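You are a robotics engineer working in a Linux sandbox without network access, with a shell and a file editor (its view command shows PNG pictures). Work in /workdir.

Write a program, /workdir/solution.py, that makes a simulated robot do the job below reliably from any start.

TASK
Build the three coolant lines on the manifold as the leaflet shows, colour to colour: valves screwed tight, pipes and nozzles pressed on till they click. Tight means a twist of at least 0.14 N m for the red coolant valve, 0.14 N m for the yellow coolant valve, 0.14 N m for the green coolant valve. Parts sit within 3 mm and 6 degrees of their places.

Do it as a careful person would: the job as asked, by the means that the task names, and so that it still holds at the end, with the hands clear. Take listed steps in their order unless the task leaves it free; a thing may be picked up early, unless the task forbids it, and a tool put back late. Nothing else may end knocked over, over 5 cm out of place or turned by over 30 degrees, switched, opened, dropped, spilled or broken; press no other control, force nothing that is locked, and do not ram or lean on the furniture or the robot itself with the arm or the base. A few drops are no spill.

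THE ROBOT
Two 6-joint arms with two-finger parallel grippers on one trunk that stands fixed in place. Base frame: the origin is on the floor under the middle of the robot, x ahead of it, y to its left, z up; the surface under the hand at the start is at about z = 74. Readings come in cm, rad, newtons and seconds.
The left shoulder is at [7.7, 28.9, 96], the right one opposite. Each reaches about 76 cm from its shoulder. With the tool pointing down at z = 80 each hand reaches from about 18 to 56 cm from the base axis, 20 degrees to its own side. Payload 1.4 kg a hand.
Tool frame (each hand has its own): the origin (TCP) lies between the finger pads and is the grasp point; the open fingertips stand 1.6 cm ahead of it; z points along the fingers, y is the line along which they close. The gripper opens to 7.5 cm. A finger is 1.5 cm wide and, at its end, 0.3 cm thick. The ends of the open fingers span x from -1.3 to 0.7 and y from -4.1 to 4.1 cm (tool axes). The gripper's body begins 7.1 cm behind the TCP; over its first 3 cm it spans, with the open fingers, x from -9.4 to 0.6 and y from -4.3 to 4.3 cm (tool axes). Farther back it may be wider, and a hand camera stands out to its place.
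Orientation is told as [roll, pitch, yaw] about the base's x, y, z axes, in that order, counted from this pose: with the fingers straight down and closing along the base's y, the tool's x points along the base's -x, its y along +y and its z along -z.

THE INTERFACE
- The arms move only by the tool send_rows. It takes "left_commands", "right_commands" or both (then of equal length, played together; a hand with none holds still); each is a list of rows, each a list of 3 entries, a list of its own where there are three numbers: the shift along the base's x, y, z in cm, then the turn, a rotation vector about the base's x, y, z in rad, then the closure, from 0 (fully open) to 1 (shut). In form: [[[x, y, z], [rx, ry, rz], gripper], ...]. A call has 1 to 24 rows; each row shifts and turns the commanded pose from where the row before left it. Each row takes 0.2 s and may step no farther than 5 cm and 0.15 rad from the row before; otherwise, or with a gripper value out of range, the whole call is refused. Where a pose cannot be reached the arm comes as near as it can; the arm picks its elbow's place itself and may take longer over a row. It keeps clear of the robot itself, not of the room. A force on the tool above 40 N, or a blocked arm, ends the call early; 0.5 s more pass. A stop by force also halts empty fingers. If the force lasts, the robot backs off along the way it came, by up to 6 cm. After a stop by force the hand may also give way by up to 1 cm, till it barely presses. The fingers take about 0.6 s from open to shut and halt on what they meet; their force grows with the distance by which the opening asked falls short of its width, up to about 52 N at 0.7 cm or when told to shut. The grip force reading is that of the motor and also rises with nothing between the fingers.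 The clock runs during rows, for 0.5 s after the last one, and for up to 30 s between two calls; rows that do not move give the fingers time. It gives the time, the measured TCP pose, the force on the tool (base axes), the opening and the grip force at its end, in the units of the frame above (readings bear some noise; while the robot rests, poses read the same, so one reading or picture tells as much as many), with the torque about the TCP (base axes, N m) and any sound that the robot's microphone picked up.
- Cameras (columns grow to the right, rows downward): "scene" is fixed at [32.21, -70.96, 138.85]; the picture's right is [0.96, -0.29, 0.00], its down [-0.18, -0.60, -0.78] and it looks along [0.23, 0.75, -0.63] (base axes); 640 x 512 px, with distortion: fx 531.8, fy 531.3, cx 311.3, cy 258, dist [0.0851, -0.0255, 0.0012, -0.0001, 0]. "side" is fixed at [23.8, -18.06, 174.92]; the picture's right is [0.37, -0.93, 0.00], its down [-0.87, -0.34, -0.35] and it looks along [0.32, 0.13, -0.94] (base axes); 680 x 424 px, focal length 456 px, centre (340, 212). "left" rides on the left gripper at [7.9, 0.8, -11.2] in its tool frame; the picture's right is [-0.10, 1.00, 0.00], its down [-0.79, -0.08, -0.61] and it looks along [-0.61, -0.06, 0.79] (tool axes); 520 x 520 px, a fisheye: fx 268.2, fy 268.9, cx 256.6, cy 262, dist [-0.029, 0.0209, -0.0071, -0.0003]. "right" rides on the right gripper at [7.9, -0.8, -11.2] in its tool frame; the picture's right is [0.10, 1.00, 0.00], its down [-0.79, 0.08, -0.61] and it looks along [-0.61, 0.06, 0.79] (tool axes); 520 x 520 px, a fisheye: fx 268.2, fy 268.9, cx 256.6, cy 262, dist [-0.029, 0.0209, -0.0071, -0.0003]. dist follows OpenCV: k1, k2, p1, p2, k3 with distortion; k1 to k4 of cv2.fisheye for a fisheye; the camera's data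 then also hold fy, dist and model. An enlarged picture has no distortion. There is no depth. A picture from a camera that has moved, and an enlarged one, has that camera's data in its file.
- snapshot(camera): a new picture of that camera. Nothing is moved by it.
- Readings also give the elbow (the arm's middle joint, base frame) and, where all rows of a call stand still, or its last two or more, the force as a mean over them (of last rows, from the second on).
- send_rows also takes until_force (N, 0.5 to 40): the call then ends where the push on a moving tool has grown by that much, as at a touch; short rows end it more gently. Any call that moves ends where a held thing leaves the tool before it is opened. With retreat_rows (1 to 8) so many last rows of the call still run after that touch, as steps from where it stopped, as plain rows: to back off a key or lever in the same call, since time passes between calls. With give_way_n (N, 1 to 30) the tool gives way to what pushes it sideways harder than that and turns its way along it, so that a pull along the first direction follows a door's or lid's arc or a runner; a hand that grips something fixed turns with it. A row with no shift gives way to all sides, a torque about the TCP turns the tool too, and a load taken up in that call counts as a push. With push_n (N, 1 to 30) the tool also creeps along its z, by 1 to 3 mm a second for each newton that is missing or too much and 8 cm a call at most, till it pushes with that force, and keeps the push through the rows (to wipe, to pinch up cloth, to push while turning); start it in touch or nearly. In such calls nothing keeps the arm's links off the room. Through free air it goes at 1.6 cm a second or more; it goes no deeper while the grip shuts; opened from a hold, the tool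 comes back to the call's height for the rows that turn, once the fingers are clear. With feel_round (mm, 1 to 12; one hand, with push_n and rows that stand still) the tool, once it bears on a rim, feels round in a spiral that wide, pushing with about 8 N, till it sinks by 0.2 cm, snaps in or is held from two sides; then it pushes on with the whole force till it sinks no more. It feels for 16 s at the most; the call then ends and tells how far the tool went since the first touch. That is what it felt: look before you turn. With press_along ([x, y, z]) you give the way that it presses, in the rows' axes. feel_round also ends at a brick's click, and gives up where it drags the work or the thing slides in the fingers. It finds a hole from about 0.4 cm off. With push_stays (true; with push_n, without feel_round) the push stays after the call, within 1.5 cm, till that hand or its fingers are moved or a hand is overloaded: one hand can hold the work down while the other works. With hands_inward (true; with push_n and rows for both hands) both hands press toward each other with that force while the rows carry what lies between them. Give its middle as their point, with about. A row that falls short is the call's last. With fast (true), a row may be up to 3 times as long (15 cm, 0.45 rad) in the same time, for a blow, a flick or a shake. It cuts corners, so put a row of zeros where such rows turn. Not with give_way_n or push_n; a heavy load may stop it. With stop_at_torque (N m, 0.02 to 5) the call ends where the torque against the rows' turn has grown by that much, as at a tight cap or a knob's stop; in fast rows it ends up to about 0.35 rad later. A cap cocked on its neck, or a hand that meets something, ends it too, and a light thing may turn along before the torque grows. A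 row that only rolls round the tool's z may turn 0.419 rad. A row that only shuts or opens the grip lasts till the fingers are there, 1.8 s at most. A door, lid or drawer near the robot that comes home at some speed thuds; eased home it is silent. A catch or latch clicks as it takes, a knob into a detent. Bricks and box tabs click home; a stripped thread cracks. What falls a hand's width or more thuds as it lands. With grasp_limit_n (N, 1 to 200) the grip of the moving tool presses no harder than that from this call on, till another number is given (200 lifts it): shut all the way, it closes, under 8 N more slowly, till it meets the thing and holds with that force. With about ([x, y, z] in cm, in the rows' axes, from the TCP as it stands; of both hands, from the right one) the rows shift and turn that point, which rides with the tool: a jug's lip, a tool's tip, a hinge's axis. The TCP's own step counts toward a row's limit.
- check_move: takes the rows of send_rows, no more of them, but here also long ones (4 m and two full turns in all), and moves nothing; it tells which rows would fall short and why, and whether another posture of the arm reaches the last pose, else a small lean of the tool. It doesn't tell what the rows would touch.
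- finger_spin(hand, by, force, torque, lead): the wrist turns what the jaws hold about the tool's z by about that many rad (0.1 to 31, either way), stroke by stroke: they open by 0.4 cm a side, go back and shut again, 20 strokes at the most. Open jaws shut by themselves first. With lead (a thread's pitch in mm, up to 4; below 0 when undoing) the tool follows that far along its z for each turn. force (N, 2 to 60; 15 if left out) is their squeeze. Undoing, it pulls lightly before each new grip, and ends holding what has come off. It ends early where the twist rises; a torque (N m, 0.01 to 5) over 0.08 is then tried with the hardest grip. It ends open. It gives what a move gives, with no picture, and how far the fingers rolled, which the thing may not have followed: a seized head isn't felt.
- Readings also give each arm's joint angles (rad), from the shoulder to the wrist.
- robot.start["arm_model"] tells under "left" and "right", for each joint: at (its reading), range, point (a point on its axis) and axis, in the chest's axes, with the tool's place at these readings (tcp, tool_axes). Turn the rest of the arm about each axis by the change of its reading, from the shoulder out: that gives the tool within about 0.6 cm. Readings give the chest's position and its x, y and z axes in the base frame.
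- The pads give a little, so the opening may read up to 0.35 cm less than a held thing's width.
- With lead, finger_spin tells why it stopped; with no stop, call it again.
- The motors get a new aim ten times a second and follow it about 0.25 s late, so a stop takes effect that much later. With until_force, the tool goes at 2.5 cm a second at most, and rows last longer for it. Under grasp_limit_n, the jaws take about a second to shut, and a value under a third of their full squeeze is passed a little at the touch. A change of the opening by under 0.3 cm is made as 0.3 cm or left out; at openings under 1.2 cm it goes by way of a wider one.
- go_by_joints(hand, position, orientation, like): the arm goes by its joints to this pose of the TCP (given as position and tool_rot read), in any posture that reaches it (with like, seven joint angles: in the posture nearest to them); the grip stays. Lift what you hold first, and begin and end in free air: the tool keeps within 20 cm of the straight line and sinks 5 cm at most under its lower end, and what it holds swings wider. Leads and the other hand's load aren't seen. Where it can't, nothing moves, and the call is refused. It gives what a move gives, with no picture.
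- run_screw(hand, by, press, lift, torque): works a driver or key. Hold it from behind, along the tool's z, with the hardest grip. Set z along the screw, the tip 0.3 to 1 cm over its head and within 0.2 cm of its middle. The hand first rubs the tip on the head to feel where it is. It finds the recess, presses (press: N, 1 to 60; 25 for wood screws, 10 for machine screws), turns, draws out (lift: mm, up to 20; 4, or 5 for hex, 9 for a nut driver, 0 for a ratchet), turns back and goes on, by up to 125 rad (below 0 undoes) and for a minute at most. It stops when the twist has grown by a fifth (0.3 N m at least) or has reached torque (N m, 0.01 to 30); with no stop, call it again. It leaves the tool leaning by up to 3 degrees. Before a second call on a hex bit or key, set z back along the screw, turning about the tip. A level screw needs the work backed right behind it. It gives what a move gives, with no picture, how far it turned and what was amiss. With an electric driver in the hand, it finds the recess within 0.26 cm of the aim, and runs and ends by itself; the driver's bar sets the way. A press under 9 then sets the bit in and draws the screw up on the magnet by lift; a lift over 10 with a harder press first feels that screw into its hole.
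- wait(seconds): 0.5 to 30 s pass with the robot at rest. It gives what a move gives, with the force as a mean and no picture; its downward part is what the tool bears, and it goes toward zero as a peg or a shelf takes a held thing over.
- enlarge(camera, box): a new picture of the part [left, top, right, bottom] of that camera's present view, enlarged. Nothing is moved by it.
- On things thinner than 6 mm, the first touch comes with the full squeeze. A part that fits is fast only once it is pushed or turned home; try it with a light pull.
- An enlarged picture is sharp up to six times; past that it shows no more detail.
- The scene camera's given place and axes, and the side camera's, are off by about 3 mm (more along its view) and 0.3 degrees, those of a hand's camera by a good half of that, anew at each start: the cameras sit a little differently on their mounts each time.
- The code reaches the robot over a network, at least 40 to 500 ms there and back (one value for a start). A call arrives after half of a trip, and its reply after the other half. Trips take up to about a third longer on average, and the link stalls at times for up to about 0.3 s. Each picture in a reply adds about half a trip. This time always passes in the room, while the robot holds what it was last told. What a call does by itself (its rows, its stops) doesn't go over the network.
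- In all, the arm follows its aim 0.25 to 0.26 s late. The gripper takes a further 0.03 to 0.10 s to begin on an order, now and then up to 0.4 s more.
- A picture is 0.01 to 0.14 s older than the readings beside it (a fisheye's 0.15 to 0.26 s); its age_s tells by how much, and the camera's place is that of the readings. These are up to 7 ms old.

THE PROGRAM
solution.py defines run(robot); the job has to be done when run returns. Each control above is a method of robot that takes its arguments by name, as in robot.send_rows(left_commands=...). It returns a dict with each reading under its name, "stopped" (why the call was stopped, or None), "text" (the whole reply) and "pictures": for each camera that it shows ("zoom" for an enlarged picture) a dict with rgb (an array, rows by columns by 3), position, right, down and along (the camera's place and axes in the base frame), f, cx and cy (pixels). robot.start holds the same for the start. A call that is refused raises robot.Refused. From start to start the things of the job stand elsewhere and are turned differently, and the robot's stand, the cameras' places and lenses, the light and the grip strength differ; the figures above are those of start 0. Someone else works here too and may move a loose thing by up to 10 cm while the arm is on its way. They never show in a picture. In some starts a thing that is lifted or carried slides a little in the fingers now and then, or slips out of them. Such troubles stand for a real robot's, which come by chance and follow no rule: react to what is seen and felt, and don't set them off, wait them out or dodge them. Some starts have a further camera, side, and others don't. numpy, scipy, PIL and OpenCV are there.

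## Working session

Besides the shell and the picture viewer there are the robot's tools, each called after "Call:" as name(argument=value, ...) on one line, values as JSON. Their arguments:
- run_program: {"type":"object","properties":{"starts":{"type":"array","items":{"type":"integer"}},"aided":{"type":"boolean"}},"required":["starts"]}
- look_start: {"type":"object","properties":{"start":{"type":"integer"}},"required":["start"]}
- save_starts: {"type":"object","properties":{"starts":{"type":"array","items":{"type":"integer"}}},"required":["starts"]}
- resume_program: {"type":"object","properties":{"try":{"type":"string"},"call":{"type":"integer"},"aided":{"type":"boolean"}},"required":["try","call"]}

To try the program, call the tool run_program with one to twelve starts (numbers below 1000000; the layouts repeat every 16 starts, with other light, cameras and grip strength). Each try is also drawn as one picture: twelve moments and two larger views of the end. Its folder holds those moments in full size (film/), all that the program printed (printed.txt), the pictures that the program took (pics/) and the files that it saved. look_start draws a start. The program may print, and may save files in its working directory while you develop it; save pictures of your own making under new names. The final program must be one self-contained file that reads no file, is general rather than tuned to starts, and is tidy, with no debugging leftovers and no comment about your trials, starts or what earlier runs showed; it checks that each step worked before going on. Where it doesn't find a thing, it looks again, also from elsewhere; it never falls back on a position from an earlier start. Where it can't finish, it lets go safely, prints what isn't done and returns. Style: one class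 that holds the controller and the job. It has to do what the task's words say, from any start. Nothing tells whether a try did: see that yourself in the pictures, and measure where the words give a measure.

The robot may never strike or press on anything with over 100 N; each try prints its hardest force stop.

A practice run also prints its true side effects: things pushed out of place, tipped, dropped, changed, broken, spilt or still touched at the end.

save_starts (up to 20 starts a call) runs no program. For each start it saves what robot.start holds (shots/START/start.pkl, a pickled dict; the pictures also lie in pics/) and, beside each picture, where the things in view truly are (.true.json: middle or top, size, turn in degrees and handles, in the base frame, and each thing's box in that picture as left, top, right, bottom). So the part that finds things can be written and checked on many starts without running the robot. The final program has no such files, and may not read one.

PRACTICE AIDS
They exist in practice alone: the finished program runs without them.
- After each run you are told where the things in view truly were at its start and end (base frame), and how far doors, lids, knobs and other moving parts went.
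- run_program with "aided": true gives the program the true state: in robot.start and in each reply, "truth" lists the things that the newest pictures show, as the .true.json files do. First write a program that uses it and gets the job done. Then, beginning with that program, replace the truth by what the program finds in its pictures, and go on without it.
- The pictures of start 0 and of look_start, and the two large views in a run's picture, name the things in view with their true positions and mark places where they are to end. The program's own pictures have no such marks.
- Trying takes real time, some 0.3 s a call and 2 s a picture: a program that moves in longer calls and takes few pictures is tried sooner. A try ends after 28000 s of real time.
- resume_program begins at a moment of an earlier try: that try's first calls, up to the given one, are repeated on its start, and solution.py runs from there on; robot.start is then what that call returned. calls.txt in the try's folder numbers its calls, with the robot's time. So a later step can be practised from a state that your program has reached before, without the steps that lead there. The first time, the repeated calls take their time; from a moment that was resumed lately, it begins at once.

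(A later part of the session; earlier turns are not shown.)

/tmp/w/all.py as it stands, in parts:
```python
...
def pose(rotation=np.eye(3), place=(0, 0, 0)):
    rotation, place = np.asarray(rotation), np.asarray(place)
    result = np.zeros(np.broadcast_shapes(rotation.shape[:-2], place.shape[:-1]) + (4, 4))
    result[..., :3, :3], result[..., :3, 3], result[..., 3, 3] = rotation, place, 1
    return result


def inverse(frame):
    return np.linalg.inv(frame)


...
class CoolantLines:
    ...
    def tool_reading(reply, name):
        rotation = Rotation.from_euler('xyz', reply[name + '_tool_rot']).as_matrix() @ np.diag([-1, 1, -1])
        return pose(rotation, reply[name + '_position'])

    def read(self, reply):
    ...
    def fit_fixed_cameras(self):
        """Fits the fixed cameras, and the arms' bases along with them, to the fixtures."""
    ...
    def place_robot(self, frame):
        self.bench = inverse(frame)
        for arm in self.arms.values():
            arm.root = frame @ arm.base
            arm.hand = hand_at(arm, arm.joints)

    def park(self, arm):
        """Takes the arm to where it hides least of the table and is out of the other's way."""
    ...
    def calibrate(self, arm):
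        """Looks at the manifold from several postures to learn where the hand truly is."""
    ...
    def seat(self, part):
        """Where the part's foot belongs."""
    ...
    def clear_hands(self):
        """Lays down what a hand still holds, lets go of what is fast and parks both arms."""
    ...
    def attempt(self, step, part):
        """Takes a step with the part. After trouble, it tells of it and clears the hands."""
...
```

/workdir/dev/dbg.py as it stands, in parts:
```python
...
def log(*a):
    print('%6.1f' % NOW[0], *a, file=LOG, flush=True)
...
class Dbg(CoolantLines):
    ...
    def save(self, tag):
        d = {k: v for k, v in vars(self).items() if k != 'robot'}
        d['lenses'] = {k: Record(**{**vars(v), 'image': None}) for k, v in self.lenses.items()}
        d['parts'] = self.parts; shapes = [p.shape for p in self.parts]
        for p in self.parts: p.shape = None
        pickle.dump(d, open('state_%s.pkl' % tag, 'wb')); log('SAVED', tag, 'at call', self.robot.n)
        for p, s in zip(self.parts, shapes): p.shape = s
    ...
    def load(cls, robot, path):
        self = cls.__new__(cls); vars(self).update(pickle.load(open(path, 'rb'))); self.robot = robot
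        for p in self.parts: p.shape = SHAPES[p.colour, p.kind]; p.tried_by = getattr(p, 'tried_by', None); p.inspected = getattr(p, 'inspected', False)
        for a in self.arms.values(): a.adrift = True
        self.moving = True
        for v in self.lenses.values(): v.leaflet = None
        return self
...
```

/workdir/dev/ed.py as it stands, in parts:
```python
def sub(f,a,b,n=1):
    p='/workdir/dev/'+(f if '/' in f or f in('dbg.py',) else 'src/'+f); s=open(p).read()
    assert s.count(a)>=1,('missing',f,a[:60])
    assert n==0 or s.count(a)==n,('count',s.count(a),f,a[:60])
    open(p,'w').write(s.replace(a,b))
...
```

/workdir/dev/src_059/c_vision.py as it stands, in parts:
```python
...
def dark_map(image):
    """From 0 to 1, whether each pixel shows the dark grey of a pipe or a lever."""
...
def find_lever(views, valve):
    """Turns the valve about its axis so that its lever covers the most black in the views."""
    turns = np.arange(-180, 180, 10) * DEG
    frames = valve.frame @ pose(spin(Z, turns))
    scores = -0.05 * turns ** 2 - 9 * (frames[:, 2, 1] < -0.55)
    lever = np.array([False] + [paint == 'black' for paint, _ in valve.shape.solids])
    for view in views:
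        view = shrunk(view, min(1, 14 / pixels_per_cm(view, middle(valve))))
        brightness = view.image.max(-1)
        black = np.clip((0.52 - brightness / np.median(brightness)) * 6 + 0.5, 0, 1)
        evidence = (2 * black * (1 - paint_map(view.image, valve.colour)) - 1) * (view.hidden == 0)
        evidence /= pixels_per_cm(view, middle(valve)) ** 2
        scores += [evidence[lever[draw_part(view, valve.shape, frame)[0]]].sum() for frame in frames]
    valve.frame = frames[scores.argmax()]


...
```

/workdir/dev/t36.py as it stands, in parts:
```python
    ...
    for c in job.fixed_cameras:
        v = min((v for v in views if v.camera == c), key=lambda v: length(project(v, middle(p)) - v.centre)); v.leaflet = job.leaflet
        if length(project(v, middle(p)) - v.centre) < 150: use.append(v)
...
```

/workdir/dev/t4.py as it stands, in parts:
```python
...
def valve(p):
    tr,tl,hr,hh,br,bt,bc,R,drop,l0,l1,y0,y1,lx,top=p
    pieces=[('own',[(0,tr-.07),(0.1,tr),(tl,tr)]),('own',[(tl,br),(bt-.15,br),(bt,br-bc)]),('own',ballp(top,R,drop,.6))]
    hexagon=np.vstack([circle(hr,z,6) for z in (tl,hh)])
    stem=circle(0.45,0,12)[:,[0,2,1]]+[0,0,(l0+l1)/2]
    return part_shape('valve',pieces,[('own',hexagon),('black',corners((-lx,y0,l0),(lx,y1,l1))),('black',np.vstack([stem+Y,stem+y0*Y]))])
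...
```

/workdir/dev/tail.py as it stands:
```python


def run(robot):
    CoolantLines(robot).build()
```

```bash
cd /workdir/dev; sed -i 's/- v.centre)/- np.array(v.hidden.shape[::-1]) \/ 2)/g' t36.py; (for r in 209 210 211 212 214 215 217 218 220 221 222 223; do echo 055_start$r; done; echo 060_start226) | OMP_NUM_THREADS=1 xargs -P 2 -n 1 python3 t36.py
```

```text
055_start209 r 2 0.89/  -0 0.89/   0 | 0.89/  -0 0.89/   0 | 0.89/  -0 0.89/   0 |
055_start210 r 2 0.88/  -0 0.88/   0 | 0.88/  -0 0.88/   0 | 0.88/  -0 0.88/   0 |
055_start209 g 2 0.92/  -0 0.91/   1 | 0.92/  -0 0.91/   1 | 0.92/  -0 0.92/  -0 |
055_start210 g 2 0.91/  -0 0.91/  -0 | 0.91/  -0 0.91/  -0 | 0.91/  -0 0.91/  -0 |
055_start209 y 2 0.88/  -0 0.88/   0 | 0.88/  -0 0.88/   0 | 0.88/  -0 0.88/   0 |
055_start210 y 2 0.84/  -0 0.84/  -0 | 0.84/  -0 0.84/  -0 | 0.84/  -0 0.84/  -0 |
055_start211 r 2 0.86/   0 0.86/   0 | 0.86/   0 0.86/   0 | 0.86/   0 0.86/   0 |
055_start212 r 2 0.85/  -0 0.85/   0 | 0.85/  -0 0.85/   0 | 0.85/  -0 0.85/  -0 |
055_start211 g 2 0.90/   0 0.90/   0 | 0.90/   0 0.90/   0 | 0.90/   0 0.90/   0 |
055_start212 g 2 0.87/   0 0.87/   0 | 0.87/   0 0.87/   0 | 0.87/   0 0.87/   0 |
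055_start211 y 2 0.87/  -0 0.87/  -0 | 0.87/  -0 0.87/  -0 | 0.87/  -0 0.87/  -0 |
055_start212 y 2 0.86/   0 0.86/  -0 | 0.86/   0 0.86/  -0 | 0.86/   0 0.86/  -0 |
055_start214 r 2 0.85/  -0 0.85/  -0 | 0.85/  -0 0.85/  -0 | 0.85/  -0 0.85/  -0 |
055_start215 r 2 0.79/  -3 0.79/  -2 | 0.79/  -3 0.79/  -2 | 0.79/  -3 0.79/  -2 |
055_start214 g 2 0.93/  -0 0.93/   0 | 0.93/  -0 0.93/   0 | 0.93/  -0 0.93/   0 |
055_start215 g 2 0.87/   9 0.88/  -0 | 0.87/   9 0.88/  -0 | 0.87/   9 0.88/  -0 |
055_start214 y 2 0.82/   0 0.82/   0 | 0.82/   0 0.82/   0 | 0.82/   0 0.82/   0 |
055_start215 y 2 0.90/  -0 0.90/  -0 | 0.90/  -0 0.90/  -0 | 0.90/  -0 0.90/  -0 |
055_start217 r 2 0.86/   0 0.86/   0 | 0.86/   0 0.86/   0 | 0.86/   0 0.86/   0 |
055_start217 g 2 0.88/   0 0.85/ 115 | 0.88/   0 0.85/ 115 | 0.88/   0 0.85/ 115 |
055_start218 r 2 0.91/  -0 0.82/ 119 | 0.85/ 113 0.82/ 119 | 0.91/  -0 0.91/  -0 |
055_start218 g 2 0.92/   0 0.92/   0 | 0.92/   0 0.92/   0 | 0.92/   0 0.92/   0 |
055_start217 y 2 0.87/  -1 0.87/  -0 | 0.87/  -1 0.87/  -1 | 0.87/  -1 0.87/  -0 |
055_start218 y 2 0.86/  -0 0.86/   0 | 0.86/  -0 0.86/   0 | 0.86/  -0 0.86/   0 |
055_start220 r 2 0.71/   1 0.82/ 159 | 0.71/   1 0.82/ 159 | 0.82/ 159 0.82/ 159 |
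055_start221 r 2 0.73/   0 0.73/  -0 | 0.73/   0 0.73/  -0 | 0.82/-128 0.83/-128 |
055_start220 g 2 0.91/   0 0.91/   0 | 0.91/   0 0.91/   0 | 0.91/   0 0.91/   0 |
055_start221 g 2 0.86/   0 0.86/   0 | 0.86/   0 0.86/   0 | 0.86/   0 0.86/   0 |
055_start220 y 2 0.89/   0 0.89/   0 | 0.89/   0 0.89/   0 | 0.89/   0 0.89/   0 |
055_start221 y 2 0.85/  -0 0.85/  -0 | 0.85/  -0 0.85/  -0 | 0.85/  -0 0.85/  -0 |
055_start222 r 2 0.89/  -0 0.89/   0 | 0.89/  -0 0.89/   0 | 0.89/  -0 0.89/   0 |
055_start223 r 2 0.86/  -0 0.86/  -0 | 0.86/  -0 0.86/   0 | 0.86/  -0 0.86/   0 |
055_start222 g 2 0.90/  -0 0.90/  -0 | 0.90/  -0 0.90/  -0 | 0.90/  -0 0.90/  -0 |
055_start223 g 2 0.91/  -0 0.90/  -0 | 0.91/  -0 0.90/  -0 | 0.91/  -0 0.90/  -0 |
055_start222 y 2 0.89/  -0 0.89/  -0 | 0.89/  -0 0.89/  -0 | 0.89/  -0 0.89/  -0 |
055_start223 y 2 0.87/   0 0.87/  -0 | 0.87/   0 0.87/  -0 | 0.87/   0 0.87/  -0 |
060_start226 r 2 0.88/  -0 0.88/  -0 | 0.88/  -0 0.88/  -0 | 0.88/  -0 0.88/  -0 |
060_start226 g 2 0.89/   0 0.89/   0 | 0.89/   0 0.89/   0 | 0.89/   0 0.89/   0 |
060_start226 y 2 0.65/ 145 0.67/ 145 | 0.73/  28 0.67/ 145 | 0.73/  28 0.77/  29 |
```

```bash
cd /workdir/dev; python3 - <<'EOF'
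from ed import sub
sub('c_vision.py', '''    """Turns the valve about its axis so that its lever covers the most black in the views."""
''', '''    """Turns the valve about its axis so that its lever covers the most black in the views.
    Shadows on the table differ from it by their hue."""
''')
sub('c_vision.py', '''        evidence = (2 * black *''', '''        if not valve.in_port:
            black *= 0.5 + 0.5 * dark_map(view.image)
        evidence = (2 * black *''')
EOF
cat > x41.py <<'EOF'
def tell(robot, tag):
    r = robot.snapshot(camera='scene')
    for t in r['truth']['things'] if isinstance(r['truth'], dict) else r['truth']:
        if 'nozzle' in t['name'] or 'pipe' in t['name']: log('TRUE', tag, t['name'], t.get('centre'), t.get('tilt'))
class V(Dbg):
    def look_at_lean(self, *a):
        r = super().look_at_lean(*a); tell(self.robot, 'look'); return r
@guarded
def run(robot):
    tell(robot, 'start')
    robot.start = pickle.load(open('/workdir/shots/229/start.pkl', 'rb'))
    job = V(robot); r = robot.wait(seconds=0.5); job.read(r)
    for a in job.arms.values(): a.command = job.tool_reading(r, a.name); a.adrift = True
    job.read(r)
    job.bench = pose(place=[50, -7.5, 74.]); job.place_robot(inverse(job.bench))
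    for c in job.fixed_cameras: job.lenses[c].frame = inverse(job.bench) @ job.lenses[c].frame
    for p in job.parts: p.frame = pose(place=job.seat(p)); p.mounted = True; p.in_port = p.kind == 'valve'
    job.fit_fixed_cameras()
    for a in job.arms.values(): job.park(a)
    a = job.arms['right']; log('cal', job.calibrate(a)); job.park(a)
    job.save('50')
    for p in job.parts[::-1][:3]: job.attempt(job.inspect, p)
    job.clear_hands(); tell(robot, 'end')
EOF
./mk.sh x41.py
```

```text
(no output)
```

Call:
resume_program(try="059_start229", call=1272, aided=true)

```text
start 229: the program ran to its end; ended at 1593 s after 81 calls; force stops 0; side effects: none; picture: runs/062_start229/film.png
truly, at the start (base frame, cm): red coolant valve middle [52.7, 12.7, 77.5], turned 162.0 degrees; short jointed pipe middle [61.7, -31.5, 75.2], turned -148.0 degrees; red needle nozzle middle [63.7, -8.0, 74.9], turned 69.0 degrees; yellow coolant valve middle [39.8, 11.2, 75.2], turned 149.0 degrees; long jointed pipe middle [52.5, -27.4, 81.1], turned -90.0 degrees; yellow wide nozzle middle [56.3, -8.8, 75.1], turned -19.0 degrees; green coolant valve middle [46.6, 21.8, 75.2], turned 54.0 degrees; medium jointed pipe middle [52.5, -34.0, 80.1], turned -90.0 degrees; green shower nozzle middle [61.3, 19.5, 75.4], turned -162.0 degrees
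truly, at the end (base frame, cm): red coolant valve middle [50.1, 0.3, 79.9], turned 159.0 degrees; short jointed pipe middle [50.0, 0.0, 85.8], turned -142.0 degrees; red needle nozzle middle [50.0, 0.0, 91.3], turned -123.0 degrees; yellow coolant valve middle [50.0, -7.1, 79.9], turned -180.0 degrees; long jointed pipe middle [50.0, -7.5, 87.8], turned -118.0 degrees; yellow wide nozzle middle [50.0, -7.5, 94.5], turned -92.0 degrees; green coolant valve middle [50.3, -14.8, 79.9], turned 131.0 degrees; medium jointed pipe middle [50.0, -15.0, 86.8], turned -132.0 degrees; green shower nozzle middle [50.0, -15.1, 92.8], turned 173.0 degrees
```

```bash
cd /workdir/runs/061_start229; grep -v "settle" log.txt | cut -c1-220 | head -90
```

```text
bash: cd: /workdir/runs/061_start229: No such file or directory
grep: log.txt: No such file or directory
```

```bash
cd /workdir; grep -v settle runs/062_start229/log.txt | cut -c1-220 | tail -80; ls runs | tail -5
```

```text
   0.0 TRUE start short jointed pipe [50.0, 0.0, 85.8] 0
   0.0 TRUE start red needle nozzle [50.0, 0.0, 91.3] 0
   0.0 TRUE start long jointed pipe [50.0, -7.5, 87.8] 0
   0.0 TRUE start yellow wide nozzle [50.0, -7.5, 94.5] 0
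   0.0 TRUE start medium jointed pipe [50.0, -15.0, 86.8] 0
   0.0 TRUE start green shower nozzle [50.1, -15.2, 92.9] 6
1518.2 measure right ['right'] True fix 163.0 0.89 own 0.89 hand [ 0.7  -0.18 -0.28 -1.22  1.    0.23] []
1528.2 measure right ['right'] True fix 82.0 0.79 own 0.79 hand [-0.18 -0.33 -0.62  0.03 -0.42  0.41] []
1535.1 measure right ['right'] True fix 107.0 0.86 own 0.86 hand [ 0.05 -0.01  0.17 -0.68  0.1  -0.17] []
1535.1 cal True
1543.9 SAVED 50 at call 29
1543.9 SAVED 01 at call 29
1543.9 STEP 1 inspect yellow nozzle [ 0.   0.  20.5] head 0 slope 90 sc 0.00 cpu 3
1552.8 measure right ['right', 'right', 'side', 'scene'] True fix 181.0 0.9 own 0.72 hand [ 0.1  -0.06  0.03  0.26  0.56  0.61] [('yellow', 'nozzle', np.float64(232.0), np.float64(0.79)), ('yellow', 'pipe', np.float64(37
1552.8 LEAN yellow nozzle True [-0.14  0.26] share 0.79 support [-0.1   0.18]
1552.8 TRUE look short jointed pipe [50.0, 0.0, 85.8] 0
1552.8 TRUE look red needle nozzle [50.0, 0.0, 91.3] 0
1552.8 TRUE look long jointed pipe [50.0, -7.5, 87.8] 0
1552.8 TRUE look yellow wide nozzle [50.0, -7.5, 94.5] 0
1552.8 TRUE look medium jointed pipe [50.0, -15.0, 86.8] 0
1552.8 TRUE look green shower nozzle [50.1, -15.2, 92.9] 6
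1552.8 STEP 2 inspect green nozzle [ 0.  -7.5 18.7] head 0 slope 90 sc 0.00 cpu 4
1559.8 measure right ['right', 'right', 'side', 'scene'] True fix 172.0 0.9 own 0.67 hand [ 0.    0.06 -0.06  0.22  0.02  0.09] [('green', 'nozzle', np.float64(319.0), np.float64(0.85)), ('green', 'pipe', np.float64(346.
1559.8 LEAN green nozzle False [ 3.46 -5.27] share 0.85 support [0.01 0.15]
1559.8 TRUE look short jointed pipe [50.0, 0.0, 85.8] 0
1559.8 TRUE look red needle nozzle [50.0, 0.0, 91.3] 0
1559.8 TRUE look long jointed pipe [50.0, -7.5, 87.8] 0
1559.8 TRUE look yellow wide nozzle [50.0, -7.5, 94.5] 0
1559.8 TRUE look medium jointed pipe [50.0, -15.0, 86.8] 0
1559.8 TRUE look green shower nozzle [50.1, -15.2, 92.9] 6
1566.2 shut 2.32
1571.3 measure right ['right', 'right', 'side', 'scene'] True fix 208.0 0.91 own 0.67 hand [-0.03  0.02  0.    0.04  0.03  0.  ] [('green', 'nozzle', np.float64(320.0), np.float64(0.86)), ('green', 'pipe', np.float64(337
1571.3 LEAN green nozzle True [-0.06 -1.26] share 0.86 support [-0.    0.18]
1571.3 TRUE look short jointed pipe [50.0, 0.0, 85.8] 0
1571.3 TRUE look red needle nozzle [50.0, 0.0, 91.3] 0
1571.3 TRUE look long jointed pipe [50.0, -7.5, 87.8] 0
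1571.3 TRUE look yellow wide nozzle [50.0, -7.5, 94.5] 0
1571.3 TRUE look medium jointed pipe [50.0, -15.0, 86.8] 0
1571.3 TRUE look green shower nozzle [50.0, -15.1, 92.8] 1
1571.3 SAVED 03 at call 64
1571.3 STEP 3 inspect red nozzle [ 0.   7.5 17.3] head 0 slope 90 sc 0.00 cpu 6
1585.9 measure left ['left', 'left', 'side', 'scene'] True fix 204.0 0.92 own 0.73 hand [-0.71 -0.52  1.24 -4.26 -0.74  0.53] [('red', 'nozzle', np.float64(303.0), np.float64(0.9)), ('red', 'pipe', np.float64(236.0), np.
1585.9 LEAN red nozzle True [-0.09  0.58] share 0.90 support [0.25 0.04]
1585.9 TRUE look short jointed pipe [50.0, 0.0, 85.8] 0
1585.9 TRUE look red needle nozzle [50.0, 0.0, 91.3] 0
1585.9 TRUE look long jointed pipe [50.0, -7.5, 87.8] 0
1585.9 TRUE look yellow wide nozzle [50.0, -7.5, 94.5] 0
1585.9 TRUE look medium jointed pipe [50.0, -15.0, 86.8] 0
1585.9 TRUE look green shower nozzle [50.0, -15.1, 92.8] 1
1592.5 TRUE end short jointed pipe [50.0, 0.0, 85.8] 0
1592.5 TRUE end red needle nozzle [50.0, 0.0, 91.3] 0
1592.5 TRUE end long jointed pipe [50.0, -7.5, 87.8] 0
1592.5 TRUE end yellow wide nozzle [50.0, -7.5, 94.5] 0
1592.5 TRUE end medium jointed pipe [50.0, -15.0, 86.8] 0
1592.5 TRUE end green shower nozzle [50.0, -15.1, 92.8] 1
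059_start233
059_start234
059_start235
060_start226
062_start229
```

```bash
cd /workdir; cat dev/x41.py; cat dev/mk.sh; wc -l dev/src/*.py; diff -r dev/src_059 dev/src
```

```text
def tell(robot, tag):
    r = robot.snapshot(camera='scene')
    for t in r['truth']['things'] if isinstance(r['truth'], dict) else r['truth']:
        if 'nozzle' in t['name'] or 'pipe' in t['name']: log('TRUE', tag, t['name'], t.get('centre'), t.get('tilt'))
class V(Dbg):
    def look_at_lean(self, *a):
        r = super().look_at_lean(*a); tell(self.robot, 'look'); return r
@guarded
def run(robot):
    tell(robot, 'start')
    robot.start = pickle.load(open('/workdir/shots/229/start.pkl', 'rb'))
    job = V(robot); r = robot.wait(seconds=0.5); job.read(r)
    for a in job.arms.values(): a.command = job.tool_reading(r, a.name); a.adrift = True
    job.read(r)
    job.bench = pose(place=[50, -7.5, 74.]); job.place_robot(inverse(job.bench))
    for c in job.fixed_cameras: job.lenses[c].frame = inverse(job.bench) @ job.lenses[c].frame
    for p in job.parts: p.frame = pose(place=job.seat(p)); p.mounted = True; p.in_port = p.kind == 'valve'
    job.fit_fixed_cameras()
    for a in job.arms.values(): job.park(a)
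    a = job.arms['right']; log('cal', job.calibrate(a)); job.park(a)
    job.save('50')
    for p in job.parts[::-1][:3]: job.attempt(job.inspect, p)
    job.clear_hands(); tell(robot, 'end')
#!/bin/bash
# builds solution.py from src plus the given dev files (none: the production program)
cd /workdir/dev; if [ $# = 0 ]; then cat src/*.py tail.py > ../solution.py; else cat src/*.py dbg.py "$@" > ../solution.py; fi; python3 -m py_compile ../solution.py; rm -rf ../__pycache__
   118 dev/src/a_geo.py
   115 dev/src/b_models.py
   498 dev/src/c_vision.py
   226 dev/src/d_arm.py
   106 dev/src/e_grips.py
   518 dev/src/f_job.py
   622 dev/src/g_job.py
  2203 total
diff -r dev/src_059/c_vision.py dev/src/c_vision.py
424c424,425
<     """Turns the valve about its axis so that its lever covers the most black in the views."""
---
>     """Turns the valve about its axis so that its lever covers the most black in the views.
>     Shadows on the table differ from it by their hue."""
432a434,435
>         if not valve.in_port:
>             black *= 0.5 + 0.5 * dark_map(view.image)
diff -r dev/src_059/d_arm.py dev/src/d_arm.py
16a17
> LINK_DOUBT = 1.4
diff -r dev/src_059/f_job.py dev/src/f_job.py
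16c16
<                              in_port=False, mounted=False, tried_by=None, moves=0, misses=0, score=0)
---
>                              in_port=False, mounted=False, inspected=False, tried_by=None, moves=0, misses=0, score=0)
157,158c157,160
<         """For each set of balls, the gap to the nearest thing, up to 3 cm. The other arm counts as
<         parked, unless this is asked for travelling now; the robot's body then needs less margin."""
---
>         """For each set of balls, the gap to the nearest thing, up to 3 cm. Thick links are less well
>         known and keep farther from the parts. The other arm counts as parked, unless this is asked
>         for travelling now; the robot's body then needs less margin."""
>         bulky = balls + [0, 0, 0, LINK_DOUBT] * (balls[..., 3:] > 3)
160c162
<         gaps += [gap_to_part(balls, part) for part in self.known_parts(arm.held, *skipped) + self.foreseen]
---
>         gaps += [gap_to_part(bulky, part) for part in self.known_parts(arm.held, *skipped) + self.foreseen]
404c406,407
<         which are of one colour, and those of that colour that were last seen there."""
---
>         which are of one colour, and those of that colour that were last seen there. A part that
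>         was named in doubt elsewhere is placed here instead if it fits clearly better."""
406,407c409,411
<         loose = [part for part in self.loose_parts(colour) if among(part, wanted) or
<                  part.frame is not None and length(middle(part) - point) < 7]
---
>         kin = [part for part in self.loose_parts(colour) if part.frame is not None and not among(part, wanted)]
>         loose = wanted + [part for part in kin if length(middle(part) - point) < 7]
>         doubtful = [part for part in kin if part.score < 0.8 and not among(part, loose)]
419,421c423,426
<                                    for part in loose for frame in likely_poses(view, part, pixel)]
<             part, best = max(trials, key=lambda trial: trial[1].score, default=(None, None))
<             if not trials or best.score < 0.55:
---
>                                    for part in loose + doubtful for frame in likely_poses(view, part, pixel)]
>             trials = [(part, trial) for part, trial in trials
>                       if trial.score > (part.score + 0.1 if among(part, doubtful) else 0.55)]
>             if not trials:
422a428
>             part, best = max(trials, key=lambda trial: trial[1].score)
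diff -r dev/src_059/g_job.py dev/src/g_job.py
176c176
<         it from there to mount it."""
---
>         it from there to mount it; near the lines, its wrist would lack room."""
189c189,190
<         return places, costs + np.repeat(1.5 * (3 - gaps), len(headings))
---
>         crowding = 1.5 * (3 - gaps) + 0.12 * np.maximum(19 - box_distance(spots, *BAR), 0)
>         return places, costs + np.repeat(crowding, len(headings))
232c233,235
<         if trial.score > part.score - 0.05 or part.frame is None and trial.share > 0.6:
---
>         taken = any(other.colour == part.colour and gap_to_part(part_balls_at(trial), other) < -1
>                     for other in self.known_parts(part))
>         if not taken and (trial.score > part.score - 0.05 or part.frame is None and trial.share > 0.6):
407,408c410,414
<                 part.frame, part.mounted = seat, True
<                 return self.leave_upright(arm)
---
>                 part.frame, part.mounted, grip = seat, True, arm.grip
>                 depth = grip[2, 3] - grip[0, 3] * grip[2, 2] / grip[0, 2]
>                 hand = arm.hand @ pose(place=(depth - 0.9) * Z)
>                 self.let_go(arm, -5 * hand[:3, 2])
>                 return self.set_upright(arm, part, hand)
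423,429c429,432
<     def leave_upright(self, arm):
<         """Lets go of the pressed part and looks at it. As long as it leans, it is gripped again,
<         near the fingertips, and swivelled on its ball."""
<         part, grip, opening = arm.held, arm.grip, arm.opening + 1.6
<         depth = grip[2, 3] - grip[0, 3] * grip[2, 2] / grip[0, 2]
<         hand, ball = arm.hand @ pose(place=(depth - 0.9) * Z), self.seat(part) + BALL_CENTRE * Z
<         self.let_go(arm, -5 * hand[:3, 2])
---
>     def set_upright(self, arm, part, hand):
>         """Looks at the pressed part from behind this pose of the hand. As long as it leans, it is
>         gripped there and swivelled on its ball."""
>         opening, ball = arm.opening, self.seat(part) + BALL_CENTRE * Z
442a446,458
>     def inspect(self, nozzle):
>         """Makes sure that the nozzle still stands upright after the work beside it."""
>         grip = grip_across(0.9, 80 * DEG, 0.9, 0.0)
>         ways = [(*self.mounting_poses(arm, nozzle, grip, 2.4), arm) for arm in self.arms.values()]
>         seats, costs, arm = min(ways, key=lambda way: way[1].min())
>         ensure(costs.min() < np.inf, 'no hand has room to reach it')
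>         hand = seats[costs.argmin()] @ grip
>         self.take_turn(arm)
>         self.set_jaws(arm, 4.2)
>         self.go_to(arm, shifted(hand, -5 * hand[:3, 2]))
>         self.set_upright(arm, nozzle, hand)
>         nozzle.inspected = True
> 
593c609
<                 for part in self.parts * 6:
---
>                 for part in self.parts * 9:
595a612,614
>             for part in self.parts[::-1] * 3:
>                 if part.kind == 'nozzle' and part.mounted and not part.inspected:
>                     self.attempt(self.inspect, part)
601a621,622
>             elif part.kind == 'nozzle' and not part.inspected:
>                 print(f'Not done: the {part.colour} nozzle was not seen to stand upright.')
```

```bash
cd /workdir/dev && ./mk.sh && awk 'length>120' src/*.py; wc -l ../solution.py; python3 -m pyflakes ../solution.py 2>&1 | head; grep -n "open(\|pickle\|truth\|log(" ../solution.py | head; sed -n 395,470p src/g_job.py; sed -n 560,622p src/g_job.py; cat tail.py
```

```text
2207 ../solution.py
python3.13: No module named pyflakes
346:        return 0.6 * np.log(b + 20)
347:    return -0.6 * np.log((r + g) / 2 + 20)

    def push(self, arm, force):
        """Pushes the held part down with this force for a moment."""
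        lead = lead_for(chain(arm.root, arm.joints), -force * Z, arm.held.frame[:3, 3])
        self.send(arm, arm.aim + np.outer([0.3, 0.55, 0.8, 1, 1, 1, 0.5, 0, 0], lead))

    def press_on(self, arm):
        """Presses the held pipe or nozzle on its ball till it clicks."""
        part, seat, self.clicked = arm.held, self.best_seats(arm)[0], False
        self.insert(arm, seat, SOCKET_DEPTH, 0.25)
        for force in PUSHES:
            if not self.clicked:
                self.push(arm, force)
            self.glide(arm, seat @ inverse(arm.grip))
            if self.clicked:
                part.frame, part.mounted, grip = seat, True, arm.grip
                depth = grip[2, 3] - grip[0, 3] * grip[2, 2] / grip[0, 2]
                hand = arm.hand @ pose(place=(depth - 0.9) * Z)
                self.let_go(arm, -5 * hand[:3, 2])
                return self.set_upright(arm, part, hand)
            self.check_grip(arm, seat, 0.6)
        ensure(False, 'it did not click')

    def look_at_lean(self, arm, part, ball):
        """Measures how the pressed part stands on its ball. Tells whether it is upright."""
        support, upright = self.support(part), part.frame
        views = [self.picture(arm.name)] + self.close_views([arm.name] + self.fixed_cameras, middle(part), 8)
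        self.measure(arm, views, [part, support],
                     [freedom([part], spread_of(0.03, [5 * DEG, 5 * DEG, 1e-4]), ball),
                      freedom([support], spread_of(0.02, 0.3 * DEG), support.frame[:3, 3])], 0.7)
        if part.share < 0.3:
            part.frame = upright
        return angle_between(part.frame[:3, 2], Z) < min(3 * DEG, 0.35 / part.shape.length)

    def set_upright(self, arm, part, hand):
        """Looks at the pressed part from behind this pose of the hand. As long as it leans, it is
        gripped there and swivelled on its ball."""
        opening, ball = arm.opening, self.seat(part) + BALL_CENTRE * Z
        for tries in range(5):
            if self.look_at_lean(arm, part, ball):
                return
            ensure(tries < 4, 'it leans on its ball')
            self.close_in(arm, hand, -hand[:3, 2], FULL_GRIP)
            axis, across = part.frame[:3, 2], arm.hand[:3, 1]
            hand = moved(arm.hand, np.r_[0, 0, 0, np.cross(axis - across * (axis @ across), Z)], ball)
            for _ in range(2):
                self.glide(arm, hand, 0.4)
            part.frame = pose(place=self.seat(part))
            self.set_jaws(arm, opening)
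            self.glide(arm, shifted(arm.hand, -5 * hand[:3, 2]), 1.0)

    def inspect(self, nozzle):
        """Makes sure that the nozzle still stands upright after the work beside it."""
        grip = grip_across(0.9, 80 * DEG, 0.9, 0.0)
        ways = [(*self.mounting_poses(arm, nozzle, grip, 2.4), arm) for arm in self.arms.values()]
        seats, costs, arm = min(ways, key=lambda way: way[1].min())
        ensure(costs.min() < np.inf, 'no hand has room to reach it')
        hand = seats[costs.argmin()] @ grip
        self.take_turn(arm)
        self.set_jaws(arm, 4.2)
        self.go_to(arm, shifted(hand, -5 * hand[:3, 2]))
        self.set_upright(arm, nozzle, hand)
        nozzle.inspected = True

    def start_thread(self, arm):
        """Sets the held valve into its port and gives it a first turn."""
        valve, seats = arm.held, self.best_seats(arm)
        self.insert(arm, seats[0], THREAD_LENGTH, THREAD_LEFT)
        self.follow(arm, shifted(seats, THREAD_LEFT * Z) @ inverse(arm.grip), force=-5 * Z)
        self.glide(arm, shifted(seats[-1], THREAD_LEFT * Z) @ inverse(arm.grip))
        valve.frame = shifted(seats[-1], THREAD_LEFT * Z)
        self.let_go(arm, 5 * Z)
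        valve.in_port = True

    def look_at_valve(self, arm, valve):
        """Measures how deep the valve is in its port and where its lever points."""
        """Finds the part and moves it till it can be taken for mounting. Gives the plan for that."""
        for _ in range(7):
            self.search_table()
            ensure(part.frame is not None or self.survey([part]), 'it was not found')
            plan = None if part.in_port else self.plan_mounting_pick(part)
            if part.in_port or plan and plan.cost < 2.6 + part.moves - part.misses % 2:
                part.handy = True
                return plan
            self.relocate(part)
        ensure(False, 'it could not be laid handily')

    def mount(self, part):
        plan = None if part.in_port else self.handy_pick(part)
        if plan:
            arm = self.pick(part, plan)
            part.tried_by = arm.name
            (self.start_thread if part.kind == 'valve' else self.press_on)(arm)
        if part.in_port:
            self.tighten(part)

    def clear_hands(self):
        """Lays down what a hand still holds, lets go of what is fast and parks both arms."""
        for arm in self.arms.values():
            for _ in range(3):
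                with suppress(RuntimeError):
                    if arm.held:
                        self.glide(arm, shifted(arm.hand, 3 * Z))
                        self.put_down(arm)
            if arm.closure == 1 and arm.opening > 0.5 and not arm.held:
                self.set_jaws(arm, SWEEP_OPENING)
        for arm in self.arms.values():
            self.park(arm)

    def attempt(self, step, part):
        """Takes a step with the part. After trouble, it tells of it and clears the hands."""
        try:
            step(part)
        except Exception as trouble:
            print(f'The {part.colour} {part.kind}: {trouble}.')
            part.misses += 1
            self.clear_hands()

    def build(self):
        try:
            self.prepare()
            for part in sorted(self.parts, key=self.remoteness) * 3:
                if not part.handy:
                    self.attempt(self.handy_pick, part)
            for kind in KINDS:
                for part in self.parts * 9:
                    if part.kind == kind and self.due(part):
                        self.attempt(self.mount, part)
            for part in self.parts[::-1] * 3:
                if part.kind == 'nozzle' and part.mounted and not part.inspected:
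                    self.attempt(self.inspect, part)
            self.clear_hands()
        except Exception as trouble:
            print(f'Stopped: {trouble}.')
        for part in self.parts:
            if not part.mounted:
                print(f'Not done: the {part.colour} {part.kind} is not mounted.')
            elif part.kind == 'nozzle' and not part.inspected:
                print(f'Not done: the {part.colour} nozzle was not seen to stand upright.')


def run(robot):
    CoolantLines(robot).build()
```

```bash
cd /workdir && python3 - <<'E'
import ast,re,collections
s=open('solution.py').read(); t=ast.parse(s)
names=[]
for n in ast.walk(t):
    if isinstance(n,(ast.FunctionDef,ast.ClassDef)): names.append(n.name)
for n in t.body:
    if isinstance(n,ast.Assign):
        for x in ast.walk(n):
            if isinstance(x,ast.Name) and isinstance(x.ctx,ast.Store): names.append(x.id)
    if isinstance(n,(ast.Import,ast.ImportFrom)):
        for a in n.names: names.append(a.asname or a.name)
for n in set(names):
    if len(re.findall(r'\b'+re.escape(n)+r'\b',s))<2: print('unused',n)
print([n.name for n in t.body if isinstance(n,ast.ClassDef)])
E
cp -r dev/src dev/src_063; cp solution.py dev/solution_063.py
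```

```text
unused __init__
['CoolantLines']
```

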